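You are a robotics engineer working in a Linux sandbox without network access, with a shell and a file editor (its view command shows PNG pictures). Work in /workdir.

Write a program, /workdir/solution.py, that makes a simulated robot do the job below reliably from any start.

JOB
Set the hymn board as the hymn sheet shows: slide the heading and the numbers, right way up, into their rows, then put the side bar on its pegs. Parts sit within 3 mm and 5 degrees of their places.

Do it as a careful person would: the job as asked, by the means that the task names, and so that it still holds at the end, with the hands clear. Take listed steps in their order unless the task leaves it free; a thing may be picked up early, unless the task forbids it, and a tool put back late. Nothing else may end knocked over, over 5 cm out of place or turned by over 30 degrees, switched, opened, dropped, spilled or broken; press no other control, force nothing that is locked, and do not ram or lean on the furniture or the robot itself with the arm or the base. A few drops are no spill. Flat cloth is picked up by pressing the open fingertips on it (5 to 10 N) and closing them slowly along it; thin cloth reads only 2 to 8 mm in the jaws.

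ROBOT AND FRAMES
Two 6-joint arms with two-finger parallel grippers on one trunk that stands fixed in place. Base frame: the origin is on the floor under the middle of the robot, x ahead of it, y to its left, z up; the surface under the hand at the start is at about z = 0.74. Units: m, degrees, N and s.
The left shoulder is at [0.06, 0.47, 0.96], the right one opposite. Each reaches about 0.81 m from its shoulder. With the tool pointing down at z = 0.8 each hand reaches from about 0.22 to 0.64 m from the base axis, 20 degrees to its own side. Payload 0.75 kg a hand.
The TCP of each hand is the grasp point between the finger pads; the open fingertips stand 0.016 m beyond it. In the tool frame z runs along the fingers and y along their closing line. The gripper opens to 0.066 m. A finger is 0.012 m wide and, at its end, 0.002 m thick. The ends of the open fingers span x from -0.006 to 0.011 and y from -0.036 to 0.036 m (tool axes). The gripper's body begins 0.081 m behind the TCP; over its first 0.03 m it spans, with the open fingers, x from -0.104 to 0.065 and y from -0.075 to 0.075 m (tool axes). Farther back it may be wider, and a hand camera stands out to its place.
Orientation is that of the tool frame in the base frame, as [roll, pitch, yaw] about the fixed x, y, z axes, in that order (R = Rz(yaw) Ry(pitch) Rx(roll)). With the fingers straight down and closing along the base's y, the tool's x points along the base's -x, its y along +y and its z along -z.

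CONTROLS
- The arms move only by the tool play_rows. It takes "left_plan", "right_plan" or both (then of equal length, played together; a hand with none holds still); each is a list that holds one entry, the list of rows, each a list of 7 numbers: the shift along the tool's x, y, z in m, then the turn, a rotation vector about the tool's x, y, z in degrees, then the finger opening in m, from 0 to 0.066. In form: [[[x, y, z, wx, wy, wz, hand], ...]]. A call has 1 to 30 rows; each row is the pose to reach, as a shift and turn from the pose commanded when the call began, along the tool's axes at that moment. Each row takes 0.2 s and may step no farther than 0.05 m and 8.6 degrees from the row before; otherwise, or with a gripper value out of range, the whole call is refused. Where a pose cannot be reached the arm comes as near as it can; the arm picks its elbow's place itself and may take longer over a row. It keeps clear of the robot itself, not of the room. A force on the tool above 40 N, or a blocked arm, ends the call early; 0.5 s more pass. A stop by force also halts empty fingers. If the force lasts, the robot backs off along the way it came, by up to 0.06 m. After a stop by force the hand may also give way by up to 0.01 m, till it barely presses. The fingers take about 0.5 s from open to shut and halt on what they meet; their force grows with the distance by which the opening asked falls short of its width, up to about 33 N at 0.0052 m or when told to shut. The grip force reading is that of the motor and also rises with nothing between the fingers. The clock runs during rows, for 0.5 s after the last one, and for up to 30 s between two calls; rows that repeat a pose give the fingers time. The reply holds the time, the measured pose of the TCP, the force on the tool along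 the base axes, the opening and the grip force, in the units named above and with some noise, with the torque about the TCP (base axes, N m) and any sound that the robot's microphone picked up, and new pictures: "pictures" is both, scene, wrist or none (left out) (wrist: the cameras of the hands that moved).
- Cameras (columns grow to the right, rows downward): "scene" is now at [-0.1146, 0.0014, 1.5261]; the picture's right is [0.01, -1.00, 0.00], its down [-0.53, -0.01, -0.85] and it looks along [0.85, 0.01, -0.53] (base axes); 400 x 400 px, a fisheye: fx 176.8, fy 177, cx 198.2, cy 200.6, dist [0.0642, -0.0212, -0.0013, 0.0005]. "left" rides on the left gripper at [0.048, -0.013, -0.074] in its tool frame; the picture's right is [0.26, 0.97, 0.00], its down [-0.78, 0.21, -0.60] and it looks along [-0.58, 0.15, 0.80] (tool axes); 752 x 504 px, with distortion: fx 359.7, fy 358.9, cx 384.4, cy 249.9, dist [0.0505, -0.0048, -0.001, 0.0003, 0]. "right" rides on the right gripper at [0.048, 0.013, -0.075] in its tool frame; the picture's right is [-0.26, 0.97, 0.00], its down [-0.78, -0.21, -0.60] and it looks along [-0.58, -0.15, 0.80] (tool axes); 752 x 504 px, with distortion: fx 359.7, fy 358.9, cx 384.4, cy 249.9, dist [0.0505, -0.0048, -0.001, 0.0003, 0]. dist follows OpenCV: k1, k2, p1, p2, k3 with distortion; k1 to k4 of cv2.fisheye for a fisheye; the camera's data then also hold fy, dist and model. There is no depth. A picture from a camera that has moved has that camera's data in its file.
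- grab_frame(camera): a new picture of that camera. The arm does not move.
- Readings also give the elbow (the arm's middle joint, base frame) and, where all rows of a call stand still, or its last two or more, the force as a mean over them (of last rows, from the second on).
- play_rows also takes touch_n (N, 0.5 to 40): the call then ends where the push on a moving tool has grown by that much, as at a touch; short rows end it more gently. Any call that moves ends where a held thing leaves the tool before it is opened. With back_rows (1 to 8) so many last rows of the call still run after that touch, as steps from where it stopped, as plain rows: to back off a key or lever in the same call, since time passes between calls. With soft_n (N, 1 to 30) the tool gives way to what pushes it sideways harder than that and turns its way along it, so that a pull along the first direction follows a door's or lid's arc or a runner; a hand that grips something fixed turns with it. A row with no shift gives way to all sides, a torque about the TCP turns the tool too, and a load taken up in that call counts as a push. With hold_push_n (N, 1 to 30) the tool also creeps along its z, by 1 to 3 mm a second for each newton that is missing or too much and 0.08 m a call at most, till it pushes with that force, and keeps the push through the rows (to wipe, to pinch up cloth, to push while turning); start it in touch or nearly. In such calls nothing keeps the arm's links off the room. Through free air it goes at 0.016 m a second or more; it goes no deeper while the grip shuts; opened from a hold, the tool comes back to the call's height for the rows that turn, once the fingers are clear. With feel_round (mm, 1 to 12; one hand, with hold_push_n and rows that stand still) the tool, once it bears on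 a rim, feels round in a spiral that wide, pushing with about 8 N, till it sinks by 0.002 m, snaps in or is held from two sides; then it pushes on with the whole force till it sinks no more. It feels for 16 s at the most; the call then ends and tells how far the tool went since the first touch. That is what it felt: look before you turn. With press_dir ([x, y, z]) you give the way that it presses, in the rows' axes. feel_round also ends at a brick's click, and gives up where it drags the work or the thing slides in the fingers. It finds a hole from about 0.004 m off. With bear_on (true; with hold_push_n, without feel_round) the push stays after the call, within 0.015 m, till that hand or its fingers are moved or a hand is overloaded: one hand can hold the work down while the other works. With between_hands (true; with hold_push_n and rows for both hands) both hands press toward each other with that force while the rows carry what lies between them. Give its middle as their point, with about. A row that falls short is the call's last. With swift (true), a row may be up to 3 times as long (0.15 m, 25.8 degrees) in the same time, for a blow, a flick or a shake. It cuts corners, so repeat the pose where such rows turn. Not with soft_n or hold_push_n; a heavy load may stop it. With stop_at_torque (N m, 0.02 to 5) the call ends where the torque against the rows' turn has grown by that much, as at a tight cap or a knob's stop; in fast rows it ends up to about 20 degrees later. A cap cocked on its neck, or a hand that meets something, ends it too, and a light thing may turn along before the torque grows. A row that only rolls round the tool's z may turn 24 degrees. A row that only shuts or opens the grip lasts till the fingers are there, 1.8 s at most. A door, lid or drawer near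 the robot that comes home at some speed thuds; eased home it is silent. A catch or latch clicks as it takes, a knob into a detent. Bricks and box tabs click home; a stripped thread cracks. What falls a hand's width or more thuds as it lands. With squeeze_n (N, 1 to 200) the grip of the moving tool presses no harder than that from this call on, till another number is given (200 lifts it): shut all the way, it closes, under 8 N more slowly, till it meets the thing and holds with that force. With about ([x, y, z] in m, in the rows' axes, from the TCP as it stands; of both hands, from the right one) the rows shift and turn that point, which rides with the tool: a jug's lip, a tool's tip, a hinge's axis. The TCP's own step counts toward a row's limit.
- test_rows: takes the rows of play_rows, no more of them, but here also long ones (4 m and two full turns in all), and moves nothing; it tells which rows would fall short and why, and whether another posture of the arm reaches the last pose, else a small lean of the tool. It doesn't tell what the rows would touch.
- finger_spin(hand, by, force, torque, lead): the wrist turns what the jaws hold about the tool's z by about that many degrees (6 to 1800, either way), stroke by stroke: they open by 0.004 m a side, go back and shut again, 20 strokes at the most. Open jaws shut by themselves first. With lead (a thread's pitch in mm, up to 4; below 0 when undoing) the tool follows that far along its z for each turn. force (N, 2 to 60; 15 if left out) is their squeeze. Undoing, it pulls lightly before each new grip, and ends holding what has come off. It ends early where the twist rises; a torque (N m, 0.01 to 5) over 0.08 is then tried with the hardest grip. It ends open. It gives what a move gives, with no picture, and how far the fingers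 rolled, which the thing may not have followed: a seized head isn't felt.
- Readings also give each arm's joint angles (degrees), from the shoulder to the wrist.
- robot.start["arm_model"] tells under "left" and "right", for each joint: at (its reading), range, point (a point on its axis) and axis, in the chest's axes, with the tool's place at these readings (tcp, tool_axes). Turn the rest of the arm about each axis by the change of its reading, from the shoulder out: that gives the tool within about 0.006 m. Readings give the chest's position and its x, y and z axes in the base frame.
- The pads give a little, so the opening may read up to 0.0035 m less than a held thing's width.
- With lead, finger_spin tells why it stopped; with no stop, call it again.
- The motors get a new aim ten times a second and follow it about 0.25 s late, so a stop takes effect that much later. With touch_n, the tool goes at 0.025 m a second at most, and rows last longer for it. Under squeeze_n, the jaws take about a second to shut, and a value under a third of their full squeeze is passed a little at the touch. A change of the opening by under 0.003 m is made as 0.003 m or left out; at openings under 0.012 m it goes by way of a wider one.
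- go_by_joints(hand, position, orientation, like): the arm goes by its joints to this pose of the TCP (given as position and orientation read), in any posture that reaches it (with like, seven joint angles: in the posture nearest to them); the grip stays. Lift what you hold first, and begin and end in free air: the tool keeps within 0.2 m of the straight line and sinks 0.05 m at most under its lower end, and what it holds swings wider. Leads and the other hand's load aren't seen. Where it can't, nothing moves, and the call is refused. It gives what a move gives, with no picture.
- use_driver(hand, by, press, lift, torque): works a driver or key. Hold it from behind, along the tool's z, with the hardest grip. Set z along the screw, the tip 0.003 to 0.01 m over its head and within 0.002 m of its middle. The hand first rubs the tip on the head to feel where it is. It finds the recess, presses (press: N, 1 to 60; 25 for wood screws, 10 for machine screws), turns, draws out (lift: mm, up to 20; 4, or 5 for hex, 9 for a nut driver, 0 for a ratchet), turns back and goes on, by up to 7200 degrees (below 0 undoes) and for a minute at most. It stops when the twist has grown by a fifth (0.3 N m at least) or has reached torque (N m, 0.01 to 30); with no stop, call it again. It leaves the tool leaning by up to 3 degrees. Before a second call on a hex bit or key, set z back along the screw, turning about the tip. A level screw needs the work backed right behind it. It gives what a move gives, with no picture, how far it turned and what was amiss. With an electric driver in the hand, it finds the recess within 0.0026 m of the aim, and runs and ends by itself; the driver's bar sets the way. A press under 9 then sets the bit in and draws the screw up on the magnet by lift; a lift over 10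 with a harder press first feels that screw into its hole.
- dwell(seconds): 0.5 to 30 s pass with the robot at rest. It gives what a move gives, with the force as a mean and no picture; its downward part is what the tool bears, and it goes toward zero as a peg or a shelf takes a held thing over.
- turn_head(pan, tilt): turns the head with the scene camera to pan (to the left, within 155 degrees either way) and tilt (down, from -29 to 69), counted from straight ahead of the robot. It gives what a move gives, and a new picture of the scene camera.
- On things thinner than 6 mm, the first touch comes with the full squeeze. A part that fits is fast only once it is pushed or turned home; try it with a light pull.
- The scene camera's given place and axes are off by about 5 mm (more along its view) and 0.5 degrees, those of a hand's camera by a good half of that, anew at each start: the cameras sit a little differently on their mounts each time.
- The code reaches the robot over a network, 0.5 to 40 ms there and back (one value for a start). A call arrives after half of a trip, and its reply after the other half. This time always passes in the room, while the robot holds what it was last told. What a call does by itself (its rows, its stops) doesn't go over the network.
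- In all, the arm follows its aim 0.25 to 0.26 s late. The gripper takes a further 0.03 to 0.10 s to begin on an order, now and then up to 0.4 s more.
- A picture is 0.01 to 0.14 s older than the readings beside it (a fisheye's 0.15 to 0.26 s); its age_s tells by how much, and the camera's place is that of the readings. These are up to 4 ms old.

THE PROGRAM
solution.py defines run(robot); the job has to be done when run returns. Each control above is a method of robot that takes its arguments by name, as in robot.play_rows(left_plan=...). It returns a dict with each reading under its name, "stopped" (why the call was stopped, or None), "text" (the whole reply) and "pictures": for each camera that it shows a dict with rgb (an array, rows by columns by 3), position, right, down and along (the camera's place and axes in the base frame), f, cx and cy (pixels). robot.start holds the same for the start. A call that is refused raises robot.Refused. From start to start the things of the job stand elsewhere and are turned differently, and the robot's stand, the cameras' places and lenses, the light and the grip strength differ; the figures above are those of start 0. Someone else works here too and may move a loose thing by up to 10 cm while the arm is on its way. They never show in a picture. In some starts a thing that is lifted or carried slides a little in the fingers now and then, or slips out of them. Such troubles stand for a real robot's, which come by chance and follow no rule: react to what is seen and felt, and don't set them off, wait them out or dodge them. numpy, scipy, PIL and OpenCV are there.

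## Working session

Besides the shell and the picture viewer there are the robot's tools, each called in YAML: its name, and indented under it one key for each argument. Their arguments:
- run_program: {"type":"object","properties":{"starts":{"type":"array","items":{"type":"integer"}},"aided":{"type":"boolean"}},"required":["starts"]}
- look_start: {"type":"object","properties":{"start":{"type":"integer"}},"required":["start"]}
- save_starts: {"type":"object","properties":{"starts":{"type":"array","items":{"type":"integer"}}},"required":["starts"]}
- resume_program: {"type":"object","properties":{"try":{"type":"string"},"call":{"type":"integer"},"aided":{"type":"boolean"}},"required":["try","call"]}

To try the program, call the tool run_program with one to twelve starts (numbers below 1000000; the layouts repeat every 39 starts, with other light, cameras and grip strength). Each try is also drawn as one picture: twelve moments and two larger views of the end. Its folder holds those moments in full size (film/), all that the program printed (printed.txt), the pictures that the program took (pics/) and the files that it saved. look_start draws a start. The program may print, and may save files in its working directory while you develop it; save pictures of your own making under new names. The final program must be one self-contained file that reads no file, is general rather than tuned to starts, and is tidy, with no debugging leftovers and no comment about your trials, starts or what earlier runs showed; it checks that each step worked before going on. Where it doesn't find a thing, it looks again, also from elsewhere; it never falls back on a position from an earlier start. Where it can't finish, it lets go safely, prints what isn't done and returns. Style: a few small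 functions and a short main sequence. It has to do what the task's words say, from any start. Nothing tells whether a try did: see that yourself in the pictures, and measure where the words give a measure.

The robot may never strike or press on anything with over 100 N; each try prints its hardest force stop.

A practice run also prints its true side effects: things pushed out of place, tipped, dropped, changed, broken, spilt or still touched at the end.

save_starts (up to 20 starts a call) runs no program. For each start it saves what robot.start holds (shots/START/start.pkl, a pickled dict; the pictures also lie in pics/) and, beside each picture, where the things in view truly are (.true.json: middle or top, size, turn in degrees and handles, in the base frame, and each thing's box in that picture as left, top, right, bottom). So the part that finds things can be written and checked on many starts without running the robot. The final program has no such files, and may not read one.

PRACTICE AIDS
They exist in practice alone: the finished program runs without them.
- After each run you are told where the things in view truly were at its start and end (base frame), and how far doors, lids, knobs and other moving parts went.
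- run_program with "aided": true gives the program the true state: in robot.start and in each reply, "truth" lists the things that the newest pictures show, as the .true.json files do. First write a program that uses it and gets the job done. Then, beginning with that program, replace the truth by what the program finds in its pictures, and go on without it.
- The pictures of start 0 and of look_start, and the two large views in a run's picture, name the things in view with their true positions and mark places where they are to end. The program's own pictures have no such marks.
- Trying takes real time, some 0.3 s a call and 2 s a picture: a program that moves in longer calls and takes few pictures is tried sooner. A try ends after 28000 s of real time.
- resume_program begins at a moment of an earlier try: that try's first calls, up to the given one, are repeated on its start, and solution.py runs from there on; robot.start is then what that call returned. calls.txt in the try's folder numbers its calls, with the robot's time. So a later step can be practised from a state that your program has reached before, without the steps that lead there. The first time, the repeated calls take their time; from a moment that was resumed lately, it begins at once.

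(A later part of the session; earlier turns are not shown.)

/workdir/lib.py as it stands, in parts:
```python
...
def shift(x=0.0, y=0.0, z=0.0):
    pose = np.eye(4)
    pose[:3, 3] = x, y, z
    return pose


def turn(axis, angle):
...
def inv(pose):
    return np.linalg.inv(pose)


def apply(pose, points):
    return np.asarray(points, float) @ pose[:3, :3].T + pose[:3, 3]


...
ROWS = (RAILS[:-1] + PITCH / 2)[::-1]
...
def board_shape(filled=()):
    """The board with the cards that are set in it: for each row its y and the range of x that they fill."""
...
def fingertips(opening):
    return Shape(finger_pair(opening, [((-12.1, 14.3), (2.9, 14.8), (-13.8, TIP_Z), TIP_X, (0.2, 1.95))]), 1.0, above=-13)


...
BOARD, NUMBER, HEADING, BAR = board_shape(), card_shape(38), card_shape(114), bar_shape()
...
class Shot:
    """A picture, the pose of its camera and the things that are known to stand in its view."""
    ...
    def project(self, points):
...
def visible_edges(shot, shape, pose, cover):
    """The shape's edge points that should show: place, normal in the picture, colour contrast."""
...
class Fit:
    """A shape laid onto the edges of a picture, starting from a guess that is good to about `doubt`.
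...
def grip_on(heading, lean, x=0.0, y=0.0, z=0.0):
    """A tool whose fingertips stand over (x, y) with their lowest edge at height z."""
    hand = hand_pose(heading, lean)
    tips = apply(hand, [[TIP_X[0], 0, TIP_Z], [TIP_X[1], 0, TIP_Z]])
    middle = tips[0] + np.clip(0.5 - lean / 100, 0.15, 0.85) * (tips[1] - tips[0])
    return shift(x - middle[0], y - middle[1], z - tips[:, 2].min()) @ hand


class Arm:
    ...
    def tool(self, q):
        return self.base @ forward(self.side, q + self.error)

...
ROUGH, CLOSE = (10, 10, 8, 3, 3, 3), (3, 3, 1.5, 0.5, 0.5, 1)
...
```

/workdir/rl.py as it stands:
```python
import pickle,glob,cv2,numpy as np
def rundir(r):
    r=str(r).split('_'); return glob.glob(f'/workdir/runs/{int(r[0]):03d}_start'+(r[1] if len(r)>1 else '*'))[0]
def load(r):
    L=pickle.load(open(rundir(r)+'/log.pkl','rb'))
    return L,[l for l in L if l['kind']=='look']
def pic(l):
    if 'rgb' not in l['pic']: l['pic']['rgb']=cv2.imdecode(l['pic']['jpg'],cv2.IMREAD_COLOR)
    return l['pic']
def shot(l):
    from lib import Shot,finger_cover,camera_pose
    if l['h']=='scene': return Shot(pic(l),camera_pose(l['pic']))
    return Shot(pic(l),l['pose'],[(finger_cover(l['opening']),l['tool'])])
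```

```bash
cd /workdir; sed -n '40,190p' runs/021_start0/printed.txt | cut -c1-170
```

```text
47/15 likeness [0.99 0.99 0.98 0.99 0.99 0.99 0.99 1. 0.99 0.99 1. 0.99] [10 11 2 4 0 8 7 9 5 3 1 6] [0. 0. 0. 0. 0. 0. 0. 0. 0. 0. 0. 0.01]
47/15 shift [-45. 0. 0.] 0.00 left [ -8. 27.6 26.2 180. 0. 90. ]
50/16   board 0.68 409 [452.6 59.4 739.3 -0.1 -0.1 -96.7] [ 1.18 -1.23 -0.7 -0.06 -0.14 0. ]
54/16   shifted [ 15.3 -14. -5.9 -0.3 1.2 -1.2] [13.7 -8.1 -3.1]
58/17 find [419.2 71.4 740. 0. 0. -96.7] 0.82 690 [426.5 62.2 740. 0.1 -0.5 -95.4]
58/17 shift [-17.57 -1.81 -0.01] 0.00 left [ -8. 27.6 26.2 180. 0. 90. ]
60/18   board 0.55 335 [426.6 63.6 739.6 0.1 -0.2 -95.3] [-1.45 -0.04 -0.38 -0.03 0.34 0.12]
64/18   shifted [12. -7. -3.1 -0.3 0.8 -1.2] [ 12.8 -10.5 -2.7]
68/19 find [414.3 64.9 740. 0. 0. -95.3] 0.81 682 [422.2 63.5 740. 0.1 -0.5 -95.5]
68/19 shift [-13.24 -3.08 -0.01] 0.00 left [ -8. 27.6 26.2 180. 0. 90. ]
70/20   board 0.54 327 [422.9 64.3 739.7 0.1 -0.2 -95.3] [-0.94 0.65 -0.32 -0.05 0.32 0.11]
74/20   shifted [10.1 -7.4 -2.5 0. 1. -1.2] [ 13.7 -10.5 -4.2]
78/21 find [412.4 64.4 740. 0. 0. -95.3] 0.80 667 [420.8 63.5 739.7 0.1 -0.5 -95.6]
78/21 carry 114.00 0.00 right [180. -20. -0.] [36.67 -0. ] [105. 100.8 12.5 0. -2. 0. ]
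82/22   part 0.97 263 [204.3 150.7 10.7 0.5 1.2 8.7] [ 1.07 -1.16 1.23 1.38 -0.06 -0.3 ]
96/22   at False [-0.6 0.6 0.8 -0. 0. -0.3]
97/22   shut 51.60 [-1.7 -2.5 1. -0.2 0. 0.4]
99/23   part 0.96 211 [203.7 148.8 43.6 0.1 1.1 9.4] [-1.26 -2.92 -0.37 -0.21 0.05 0.36]
101/24   board 0.84 46 [422.5 64.6 739.9 0.1 -0.6 -95.5] [-1.28 1.6 0.2 -0.06 -0.09 0.13]
101/24   part 0.89 195 [129.1 99.3 31.8 -0.2 -3.2 -0.3] [-0.26 -0.04 0.15 -0.36 -0.27 -0.06]
113/24   aim True [ 0.4 0.1 -0.5 -0.1 -0. 0.1]
114/24   down [ 0.3 0.3 0.6 0. -0. 0.1] [-0.2 0.7 2.4]
115/24   down [ 1.8 -0.3 -0.1 0.1 -0. -0. ] [-7.7 -6.7 1.9]
116/25   board 0.62 53 [422.4 64.8 739.3 0.3 -0.6 -95.6] [-0.18 -0.13 -0.63 0.27 0.04 -0.11]
116/25   part 0.67 146 [106.7 100.8 13. -0.1 -0.8 0.2] [-0.02 -0.05 0.37 0.07 1.22 0.12]
116/25   miss [1.75 0.14 1.3 ]
120/26   board 0.74 93 [422.3 64.4 739.5 0.5 -0.4 -95.6] [ 0.34 -0.06 0.2 0.14 0.16 0.01]
120/26   part 0.75 201 [106.7 101. 11.9 -1. 2.6 -0. ] [ 0.28 0.13 -0.95 -0.71 3.57 -0.19]
120/26 push 0.30 right [ 90. -31. -0.] 62
124/27   board 0.64 131 [422.6 64.7 739.3 0.3 -0.6 -95.6] [-0.33 0.21 -0.17 -0.17 -0.18 -0.04]
124/27   part 0.58 164 [109.1 101. 12.2 0.3 2.9 0.1] [2.12 0.22 0.24 1.12 0.13 0.09]
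127/27   press [-2.1 1.2 -0.8 0.4 0.5 -0. ] [-7.2 -7.1 6.7] 62.30
128/27   pushed [ 1.1 3.4 0.1 -0. 0.1 -0.1] [ -7.9 -13. 4.8]
131/28   board 0.68 250 [422.3 64.1 739.6 0.1 -0.4 -95.5] [ 0.66 -0.22 0.31 -0.23 0.23 0.11]
131/28   part 0.74 178 [ 37.2 101.7 13.7 1.2 -2.9 0.2] [-0.42 0.78 1.4 1.01 -2.69 0.38]
131/28 push 1.33 right [ 90. -31. -0.] 23
133/29   board 0.72 232 [422.5 64. 739.8 0.1 -0.4 -95.5] [ 0.08 0.22 0.14 0. 0.01 -0.05]
133/29   part 0.66 147 [ 37.9 101.8 15. 0.9 -2.6 -0.4] [ 0.97 0.37 1.43 -0.36 0.36 -0.65]
136/29   press [-0.4 0.8 -0.2 0.4 0.2 -0. ] [-2.6 -3.8 6.4] 24.20
137/29   pushed [ 4.3 6. 0.4 0.4 0.3 -0.6] [-10.4 -16. 5.5]
140/30   board 0.65 252 [422.3 63.9 739.7 -0. -0.1 -95.4] [ 0.17 -0.17 -0.03 -0.11 0.22 0.13]
140/30   part 0.93 113 [ -0.8 101. 10.7 1. 0.1 -0.2] [ 0.88 0.01 -1.48 0.9 0.33 -0.07]
140/30 SET 100.80 56.22
140/30 shift [31.61 -3.49 0.26] 0.00 left [ -8. -15.4 26.2 180. 0. 90. ]
143/31   board 0.60 287 [421.3 66.5 739.2 -0.1 -0.2 -95.3] [-2.51 -1.26 -0.55 -0.06 -0.04 0.09]
147/31   shifted [-15.6 11.9 -2.8 0.3 -0.9 -0.2] [-15.8 11.2 8. ]
151/32 find [443.8 49.8 740. 0. 0. -95.3] 0.80 702 [435.6 54.4 739.6 0.2 -0.8 -96. ]
151/32 shift [18.37 5.94 0.41] 0.00 left [ -8. -15.4 26.2 180. 0. 90. ]
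153/33   board 0.60 287 [436.2 57.3 738.9 -0.1 -0.2 -95.8] [-2.93 0.35 -0.63 -0.24 0.53 0.24]
157/33   shifted [-11.1 8.8 -1.7 0.5 -0.6 -0.2] [-16.3 11.8 8. ]
161/34 find [448.8 55.7 740. 0. 0. -95.8] 0.80 700 [439.9 52.2 739.9 0.1 -0.8 -96.3]
161/34 shift [14.03 8.16 0.14] 0.00 left [ -8. -15.4 26.2 180. 0. 90. ]
163/35   board 0.65 309 [440.1 55.2 739. -0.1 -0.2 -96. ] [-2.98 -0.12 -0.82 -0.24 0.54 0.26]
167/35   shifted [-9.9 6.9 -2.1 0.3 -0.5 -0.3] [-15.9 11.2 6.5]
171/36 find [449.1 58.6 740. 0. 0. -96. ] 0.80 697 [440.8 51.9 739.6 0.1 -0.7 -96.4]
171/36 shift [13.16 8.46 0.38] 0.00 left [ -8. -15.4 26.2 180. 0. 90. ]
173/37   board 0.64 309 [441. 55.1 739. -0.1 -0.2 -96.1] [-3.16 -0.1 -0.55 -0.22 0.46 0.23]
177/37   shifted [-9.6 10.1 -1.2 0. -0.2 0.8] [-13.1 9.3 5.7]
181/38 find [449.2 54.6 740. 0. 0. -96.1] 0.80 708 [441.2 51.6 739.8 0.2 -0.8 -96.4]
trying again: the board does not slide
181/38 trouble
183/39 find [441.2 51.6 740. 0. 0. -96.4] 0.80 694 [441. 52.1 739.7 0.1 -0.7 -96.4]
186/40 twins [ 361.4 -125.3 750.4 0.3 -0.3 -87.8]
186/40 shift [12.93 8.32 0.28] 0.00 left [ -8. -15.4 26.2 180. 0. 90. ]
189/41   board 0.67 320 [441.5 55. 738.8 -0.1 -0.2 -96.2] [-2.95 0.14 -0.85 -0.21 0.49 0.24]
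193/41   shifted [-8.9 9.1 -1.2 0.1 -0.3 0.7] [-12. 8.9 4.9]
197/42 find [449.6 55.8 740. 0. 0. -96.2] 0.80 700 [441.7 51.9 739.7 0.1 -0.8 -96.5]
197/42 shift [12.25 8.51 0.32] 0.00 left [ -8. -15.4 26.2 180. 0. 90. ]
199/43   board 0.65 310 [441.9 54.8 738.9 -0.1 -0.2 -96.3] [-2.98 -0.14 -0.71 -0.24 0.56 0.18]
203/43   shifted [-8.5 8.8 -1.3 0. -0.1 0.7] [-12. 9.5 4.2]
207/44 find [449.6 57.3 740. 0. 0. -96.3] 0.79 690 [441.7 51.5 739.9 0.2 -0.7 -96.5]
207/44 shift [12.27 8.84 0.11] 0.00 left [ -8. -15.4 26.2 180. 0. 90. ]
209/45   board 0.66 319 [441.8 54.8 739. -0.1 -0.2 -96.2] [-3.31 -0.21 -0.81 -0.25 0.52 0.21]
213/45   shifted [-7.8 7.3 -1. -0.1 -0.3 0.3] [-13.7 10.4 5.8]
217/46 find [451.2 58.6 740. 0. 0. -96.2] 0.78 683 [442.2 51.9 739.8 0.2 -0.7 -96.4]
217/46 shift [11.78 8.46 0.23] 0.00 left [ -8. -15.4 26.2 180. 0. 90. ]
219/47   board 0.65 313 [442.2 54.9 739.2 -0.1 -0.2 -96.3] [-2.93 -0.25 -0.56 -0.24 0.51 0.2 ]
223/47   shifted [-7.8 6.9 -1.2 0. -0.3 0.3] [-12.3 9.4 3.8]
227/48 find [450.5 59.2 740. 0. 0. -96.3] 0.79 684 [442.2 51.9 739.8 0.2 -0.7 -96.5]
trying again: the board does not slide
227/48 trouble
229/49 find [442.2 51.9 740. 0. 0. -96.5] 0.82 705 [441.8 52.2 739.8 0.1 -0.7 -96.5]
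232/50 twins [ 361.5 -125.3 750.5 0. -0.6 -87.8]
232/50 shift [12.18 8.2 0.2 ] 0.00 left [ -8. -15.4 26.2 180. 0. 90. ]
235/51   board 0.64 310 [442.3 54.8 739.1 -0.1 -0.2 -96.3] [-2.69 0.29 -0.66 -0.22 0.48 0.2 ]
239/51   shifted [-8.2 8.7 -1.2 0. -0.3 0.5] [-11.5 8.5 3.5]
243/52 find [450. 55.9 740. 0. 0. -96.3] 0.79 693 [442.1 51.7 739.8 0.2 -0.7 -96.5]
243/52 shift [11.8 8.68 0.17] 0.00 left [ -8. -15.4 26.2 180. 0. 90. ]
245/53   board 0.66 313 [442.4 54.9 738.8 -0.1 -0.2 -96.2] [-3.21 -0.1 -0.95 -0.24 0.48 0.26]
249/53   shifted [-7.4 6.1 -1.3 0.1 -0.3 0.2] [-11.4 8.1 3.6]
253/54 find [450.9 59.8 740. 0. 0. -96.2] 0.80 699 [442.1 52.1 739.8 0.1 -0.7 -96.5]
253/54 shift [11.8 8.25 0.15] 0.00 left [ -8. -15.4 26.2 180. 0. 90. ]
255/55   board 0.66 318 [442.6 55.2 739. -0.1 -0.2 -96.3] [-3.06 0.11 -0.85 -0.24 0.53 0.22]
259/55   shifted [-7.8 9.6 -0.9 -0.2 -0.2 0.4] [-9. 5.2 3. ]
263/56 find [451.5 58. 740. 0. 0. -96.3] 0.80 703 [442.6 51.7 739.7 0.1 -0.7 -96.5]
263/56 shift [11.33 8.73 0.28] 0.00 left [ -8. -15.4 26.2 180. 0. 90. ]
265/57   board 0.64 303 [443.2 54.8 739. -0.1 -0.2 -96.3] [-3.23 0.23 -0.64 -0.24 0.54 0.19]
269/57   shifted [-6.5 6.4 -1.4 0.1 0.1 0.1] [-10.9 7.5 4.7]
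273/58 find [451.3 58.7 740. 0. 0. -96.3] 0.80 699 [443.1 51.8 739.8 0.1 -0.7 -96.5]
trying again: the board does not slide
273/58 trouble
275/59 find [443.1 51.8 740. 0. 0. -96.5] 0.81 692 [442.8 52.1 740. 0.1 -0.8 -96.5]
278/60 twins [ 361.4 -125.1 750.4 0. -0.8 -87.8]
278/60 shift [11.12 8.29 0.01] 0.00 left [ -8. -15.4 26.2 180. 0. 90. ]
281/61   board 0.66 315 [443. 55.1 739. -0.1 -0.3 -96.3] [-3.01 -0.16 -0.98 -0.2 0.49 0.25]
285/61   shifted [-6.8 7.2 -1. -0.1 0.1 0.5] [-12.4 8.9 4.9]
289/62 find [452.2 58. 740. 0. 0. -96.3] 0.79 686 [443.3 51.8 739.7 0.1 -0.7 -96.6]
289/62 shift [10.63 8.61 0.29] 0.00 left [ -8. -15.4 26.2 180. 0. 90. ]
291/63   board 0.65 316 [443.6 54.9 739.1 -0.1 -0.2 -96.4] [-3.18 -0.06 -0.6 -0.2 0.51 0.2 ]
295/63   shifted [-5.6 5.3 -1.3 0. -0.2 0.2] [-11.8 8.1 3.6]
299/64 find [453.8 60.5 740. 0. 0. -96.4] 0.80 694 [443.5 51.6 739.9 0.1 -0.8 -96.6]
299/64 shift [10.42 8.76 0.08] 0.00 left [ -8. -15.4 26.2 180. 0. 90. ]
301/65   board 0.69 329 [443.9 55. 739. -0.1 -0.2 -96.4] [-3.39 0.02 -0.86 -0.23 0.55 0.23]
305/65   shifted [-5.5 6.7 -1. -0.1 0.1 0.4] [-8.3 5.8 2.8]
309/66 find [453.5 59. 740. 0. 0. -96.4] 0.81 714 [443.6 51.9 739.9 0.1 -0.8 -96.6]
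309/66 shift [10.29 8.53 0.13] 0.00 left [ -8. -15.4 26.2 180. 0. 90. ]
311/67   board 0.68 322 [444.1 55. 739.1 -0.1 -0.2 -96.4] [-3.18 0.06 -0.75 -0.24 0.55 0.22]
315/67   shifted [-6.1 5.8 -1. -0. 0. 1.2] [-9. 6.7 4.3]
319/68 find [453.7 59.4 740. 0. 0. -96.4] 0.79 694 [443.9 52. 739.6 0.1 -0.8 -96.6]
trying again: the board does not slide
319/68 trouble
321/69 find [443.9 52. 740. 0. 0. -96.6] 0.81 699 [443.7 51.9 739.7 0.1 -0.7 -96.6]
324/70 twins [ 361.5 -125.1 750.4 0.7 -0.8 -87.9]
324/70 shift [10.27 8.47 0.27] 0.00 left [ -8. -15.4 26.2 180. 0. 90. ]
327/71   board 0.66 316 [444.3 54.9 738.9 -0.1 -0.2 -96.4] [-3.06 0.27 -0.79 -0.21 0.5 0.24]
331/71   shifted [-5.9 6.3 -1.1 -0. 0. 1.1] [-9.9 7.7 2.5]
335/72 find [452.2 58.7 740. 0. 0. -96.4] 0.80 694 [443.8 52. 739.9 0.1 -0.7 -96.6]
335/72 shift [10.11 8.43 0.05] 0.00 left [ -8. -15.4 26.2 180. 0. 90. ]
337/73   board 0.66 313 [444.2 54.8 738.9 -0.1 -0.2 -96.4] [-2.93 0.08 -1.03 -0.21 0.53 0.22]
341/73   shifted [-5.7 5.3 -1.1 0. -0.1 0.5] [-10.4 7.9 3.3]
345/74 find [452.3 59.1 740. 0. 0. -96.4] 0.80 692 [444. 51.7 739.9 0.1 -0.7 -96.6]
345/74 shift [9.93 8.71 0.13] 0.00 left [ -8. -15.4 26.2 180. 0. 90. ]
347/75   board 0.67 318 [444.1 54.6 739.1 -0.1 -0.2 -96.4] [-2.96 -0.2 -0.73 -0.21 0.48 0.26]
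351/75   shifted [-5.4 5.3 -1.1 0. -0.2 0.6] [-11.8 7.6 2.9]
355/76 find [453.4 59.7 740. 0. 0. -96.4] 0.80 698 [444.1 51.8 739.8 0.1 -0.8 -96.6]
355/76 shift [9.87 8.62 0.19] 0.00 left [ -8. -15.4 26.2 180. 0. 90. ]
357/77   board 0.68 327 [444.3 54.8 739. -0.1 -0.2 -96.4] [-3.02 -0.11 -0.8 -0.26 0.52 0.23]
361/77   shifted [-5.6 7.4 -1.1 -0.1 -0.2 0.9] [-9.5 6.9 5. ]
365/78 find [453.3 58.2 740. 0. 0. -96.4] 0.80 697 [444.1 52.1 740. 0.2 -0.8 -96.6]
trying again: the board does not slide
365/78 trouble
367/79 find [444.1 52.1 740. 0. 0. -96.6] 0.81 695 [444. 51.8 739.8 0.1 -0.8 -96.6]
370/80 twins [ 361.3 -125.3 750.2 0.2 -0.6 -87.8]
370/80 shift [9.91 8.58 0.22] 0.00 left [ -8. -15.4 26.2 180. 0. 90. ]
373/81   board 0.66 313 [444.5 55. 738.9 -0.1 -0.2 -96.4] [-3.2 0.07 -0.83 -0.24 0.53 0.23]
377/81   shifted [-5.3 6.7 -1.3 -0.3 0. 0.4] [-12. 8.4 3.4]
381/82 find [452.5 60.1 740. 0. 0. -96.4] 0.79 693 [444.3 51.9 739.8 0.1 -0.7 -96.6]
381/82 carry 38.00 0.00 right [ 90. -20. -0.] [-0. -6.67] [81. 39.8 10.5 0. 0. 0. ]
384/83   part 0.98 161 [186.2 -62. 10. 0.4 0.6 8.8] [ 0.49 -0.11 1.77 0.19 0.43 -0.07]
384/83   face 0.97272545
388/83   at True [-0.8 -0.3 0. -0.1 0.1 -0.2]
```

```bash
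cd /workdir && sed -n '190,330p' runs/021_start0/printed.txt | cut -c1-170 | grep -E "aim|down|miss|shut| at " | head -60; python3 - <<'E'
from lib import *
from rl import *
L,P=load('21')
ims=[]
for i in (167,168,170):
    im=pic(P[i])['rgb'][:,:,::-1]; ims.append(cv2.resize((255*(im[30:360,200:560]/255.)**.7).astype(np.uint8),None,fx=1.6,fy=1.6,interpolation=cv2.INTER_CUBIC))
cv2.imwrite('v/a.png',np.hstack(ims))
E
```

```text
388/83   at True [-0.8 -0.3 0. -0.1 0.1 -0.2]
389/83   shut 37.40 [-1.7 0.4 0.3 -0. 0.2 0. ]
397/85   aim True [ 1. -0.1 -0.7 -0. -0.3 -0.2]
398/85   down [-1.1 0.9 3.9 0.2 0. -0.1] [-6.2 -7.4 7.5]
399/86   miss [0.09 1.27 5.59]
407/87   aim True [ 0.4 -0.2 -0.8 0.2 0.2 -0. ]
408/87   down [ 0.6 0.3 3.5 0.1 0.4 -0.2] [-3.4 -4.8 2. ]
409/88   miss [1.62 1.13 6.61]
419/89   aim True [-0.1 -0.3 -1. 0.1 0.2 -0.3]
420/89   down [-1.5 0.2 3. 0. 0.3 -0.3] [-5.8 -8.2 4.7]
421/90   miss [0.1 1.13 6.28]
438/93   at True [-0.4 -0.9 -0.2 -0.1 0.3 0.1]
439/93   shut 37.40 [-0.8 -0.5 -0.1 0. 0.4 0.2]
445/95   aim True [-0.7 -0. -0.1 -0.1 0.1 0. ]
446/95   down [-1.1 0.1 2.9 0.1 0.2 0.1] [2.1 2.4 4.9]
447/96   miss [0.16 1.33 5.39]
459/97   aim True [ 1.1 0.1 -0.6 0.1 -0.4 -0.3]
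460/97   down [ 0.7 0.4 4.2 -0.1 -0.1 -0.4] [-5.2 -6.1 9.2]
461/98   miss [1.89 1.08 7.71]
474/99   aim True [ 0.2 0.2 -0.3 -0.1 0.2 -0.2]
475/99   down [-3. 1.1 4.1 0.2 0.6 0.1] [1.9 0.7 2. ]
476/100   miss [3.12 1.44 4.14]
492/103   at True [-1. -0.5 0.1 -0. -0. -0.1]
493/103   shut 37.40 [-1.7 0.3 -0.4 0.2 0.1 -0.1]
510/105   aim False [ 0.8 -0.1 1.4 0.2 0.1 -0.2]
511/105   down [-4.3 1.5 6.7 0.4 0.5 0.1] [0.6 1.6 8.3]
512/106   miss [4.1 1.56 6.04]
519/107   aim True [-0.2 0.1 -0.2 0.2 -0.2 -0. ]
520/107   down [-1. -0.1 3.1 0.3 0.3 -0. ] [-3.9 -3.9 8.9]
521/108   miss [1.44 1.1 7.03]
526/109   aim True [ 0.8 0.1 -0.3 0. -0. -0.2]
527/109   down [-2.1 1.2 3.6 0.2 0.1 -0.1] [ -8.1 -11.6 3.3]
528/110   miss [1.62 1.55 4.15]
557/115   at True [ 0.7 0.3 0.6 0.1 0.1 -0.3]
558/115   shut 37.40 [ 1.2 -0.3 -0.7 -0. 0.2 -0. ]
575/117   aim False [ 1.8 -0.4 0.6 0. 0.2 -0.1]
576/117   down [-1.4 1.3 2.9 0.4 0. 0. ] [-6.9 -9.7 3.9]
577/118   miss [1.19 1.5 3.51]
581/119   aim True [ 0.6 0.4 0.6 -0.2 0. -0.1]
582/119   down [ 0.7 0.5 3.1 0.2 0.1 -0.3] [-1.6 -1.9 3.3]
583/120   miss [0.92 1.58 4.36]
587/121   aim True [ 0.3 0.4 -0. -0.3 -0. -0.2]
588/121   down [ 0.3 0.5 3.2 0.2 -0.1 -0.4] [-2.3 -4.8 4.2]
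606/125   at True [ 1. -0.1 -0.2 -0. -0.2 -0.3]
607/125   shut 37.40 [ 1.5 -0.7 -1.1 -0.1 -0.2 0. ]
619/127   aim True [ 0.7 -0.2 0.8 -0.1 -0.2 -0.2]
620/127   down [-1. 0.4 6.2 0.1 -0.2 -0.2] [-7.2 -7.8 9.3]
621/128   miss [1.13 1.24 8.16]
636/129   aim False [-3.4 1.8 4. 0.5 0.5 1. ]
637/129   down [-3.4 1.9 9.7 0.7 0.5 0.3] [-2.3 -2.3 8.7]
```

View /workdir/v/a.png

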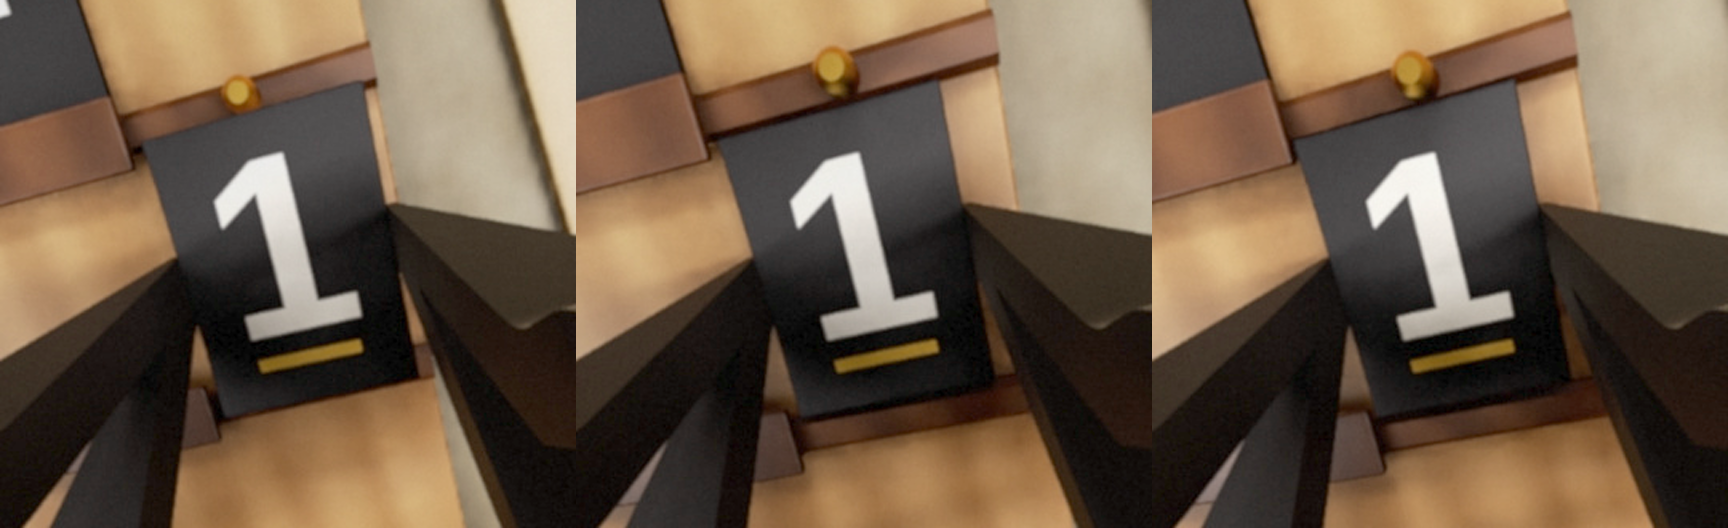

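```bash
cd /workdir && cat > t10.py <<'E'
from lib import *
from rl import *
np.set_printoptions(suppress=True,precision=2,linewidth=200)
def flat(p): return np.r_[p[:3,3],Rotation.from_matrix(p[:3,:3]).as_euler('xyz',degrees=True)]
L,P=load('21'); g=grip_on(90,20)
B=shift(446.7,53.6,739.8)@turn('z',-96.7); M=board_shape([(ROWS[0],(-58,56))])
ims=[]
for i in (84,85,86,87,88,166,167,168,169,170):
    s=shot(P[i]); tool=P[i]['tool']
    f=Fit(s,NUMBER,tool@inv(g),(4,4,3,3,3,3),12)
    fb=Fit(s,M,B,CLOSE,14,[(NUMBER,f.pose)])
    tips=Fit(Shot(s.lens,s.pose),fingertips(P[i]['opening']),tool,(2,2,2,.2,.2,.2),8,[(NUMBER,f.pose)])
    print(i,P[i]['tag'],round(f.share,2),'card in grip',flat(g@inv(tool)@f.pose),'tips over floor',flat(inv(fb.pose)@tool@inv(g))[:3]-[0,ROWS[1],12],'tipfit',round(tips.share,2),flat(inv(tool)@tips.pose)[:3])
    if i in(86,168):
        K=4; im=cv2.resize((255*(s.lens['rgb'][:,:,::-1]/255.)**.55).astype(np.uint8),None,fx=K,fy=K,interpolation=cv2.INTER_CUBIC)
        for sh,p,c in((NUMBER,f.pose,(0,255,0)),(M,fb.pose,(255,255,0))):
            pts,n,_=visible_edges(s,sh,p,[(NUMBER,f.pose)] if sh is M else [])
            for q in s.project(apply(p,pts)): cv2.circle(im,tuple(((q+.5)*K-.5).round().astype(int)),2,c,-1)
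        ims.append(im[40*K:310*K,260*K:490*K])
cv2.imwrite('v/a.png',np.hstack(ims))
E
python3 t10.py
```

```text
84 observe 0.98 card in grip [-0.14 -0.44  0.21  0.06  0.11  0.2 ] tips over floor [ 187.59 -104.02   32.7 ] tipfit 0.93 [ 0.4  -0.02 -0.11]
85 observe 0.7 card in grip [-0.05  0.12  1.36 -2.65  1.06  0.24] tips over floor [82.54 -0.37 17.77] tipfit 0.99 [ 0.24 -0.1   0.33]
86 observe 0.51 card in grip [ 0.21  0.3   2.07 -2.09 -2.66  0.96] tips over floor [80.28  0.89  0.38] tipfit 0.99 [ 0.2  -0.11  0.43]
87 observe 0.7 card in grip [-0.06 -0.04  1.52 -0.59 -2.04  0.15] tips over floor [77.74 -0.11 15.41] tipfit 0.99 [ 0.25 -0.08  0.27]
88 observe 0.55 card in grip [-0.13 -0.44  0.36 -0.28  0.12  0.02] tips over floor [81.38  0.19 -0.01] tipfit 0.98 [ 0.27 -0.09  0.27]
166 observe 0.96 card in grip [-0.16  0.95  1.27 -0.01  0.57 -0.11] tips over floor [ 186.67 -102.26   33.68] tipfit 0.95 [ 0.38 -0.03 -0.08]
167 observe 0.7 card in grip [-0.1   1.03  1.93 -0.27 -0.87 -0.19] tips over floor [84.68 -1.03 17.82] tipfit 0.97 [ 0.26 -0.07  0.24]
168 observe 0.49 card in grip [ 0.22  1.69  3.16 -2.2  -2.58  0.62] tips over floor [79.33 -0.58  0.11] tipfit 0.97 [ 0.28 -0.08  0.24]
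169 observe 0.62 card in grip [ 0.12  1.53  2.66 -1.75 -1.2   0.38] tips over floor [80.14 -2.27 14.28] tipfit 1.0 [ 0.23 -0.12  0.38]
170 observe 0.63 card in grip [ 0.08  1.43  2.62 -0.82 -1.87  0.06] tips over floor [78.51 -0.01  1.1 ] tipfit 0.89 [ 0.28 -0.09  0.25]
```

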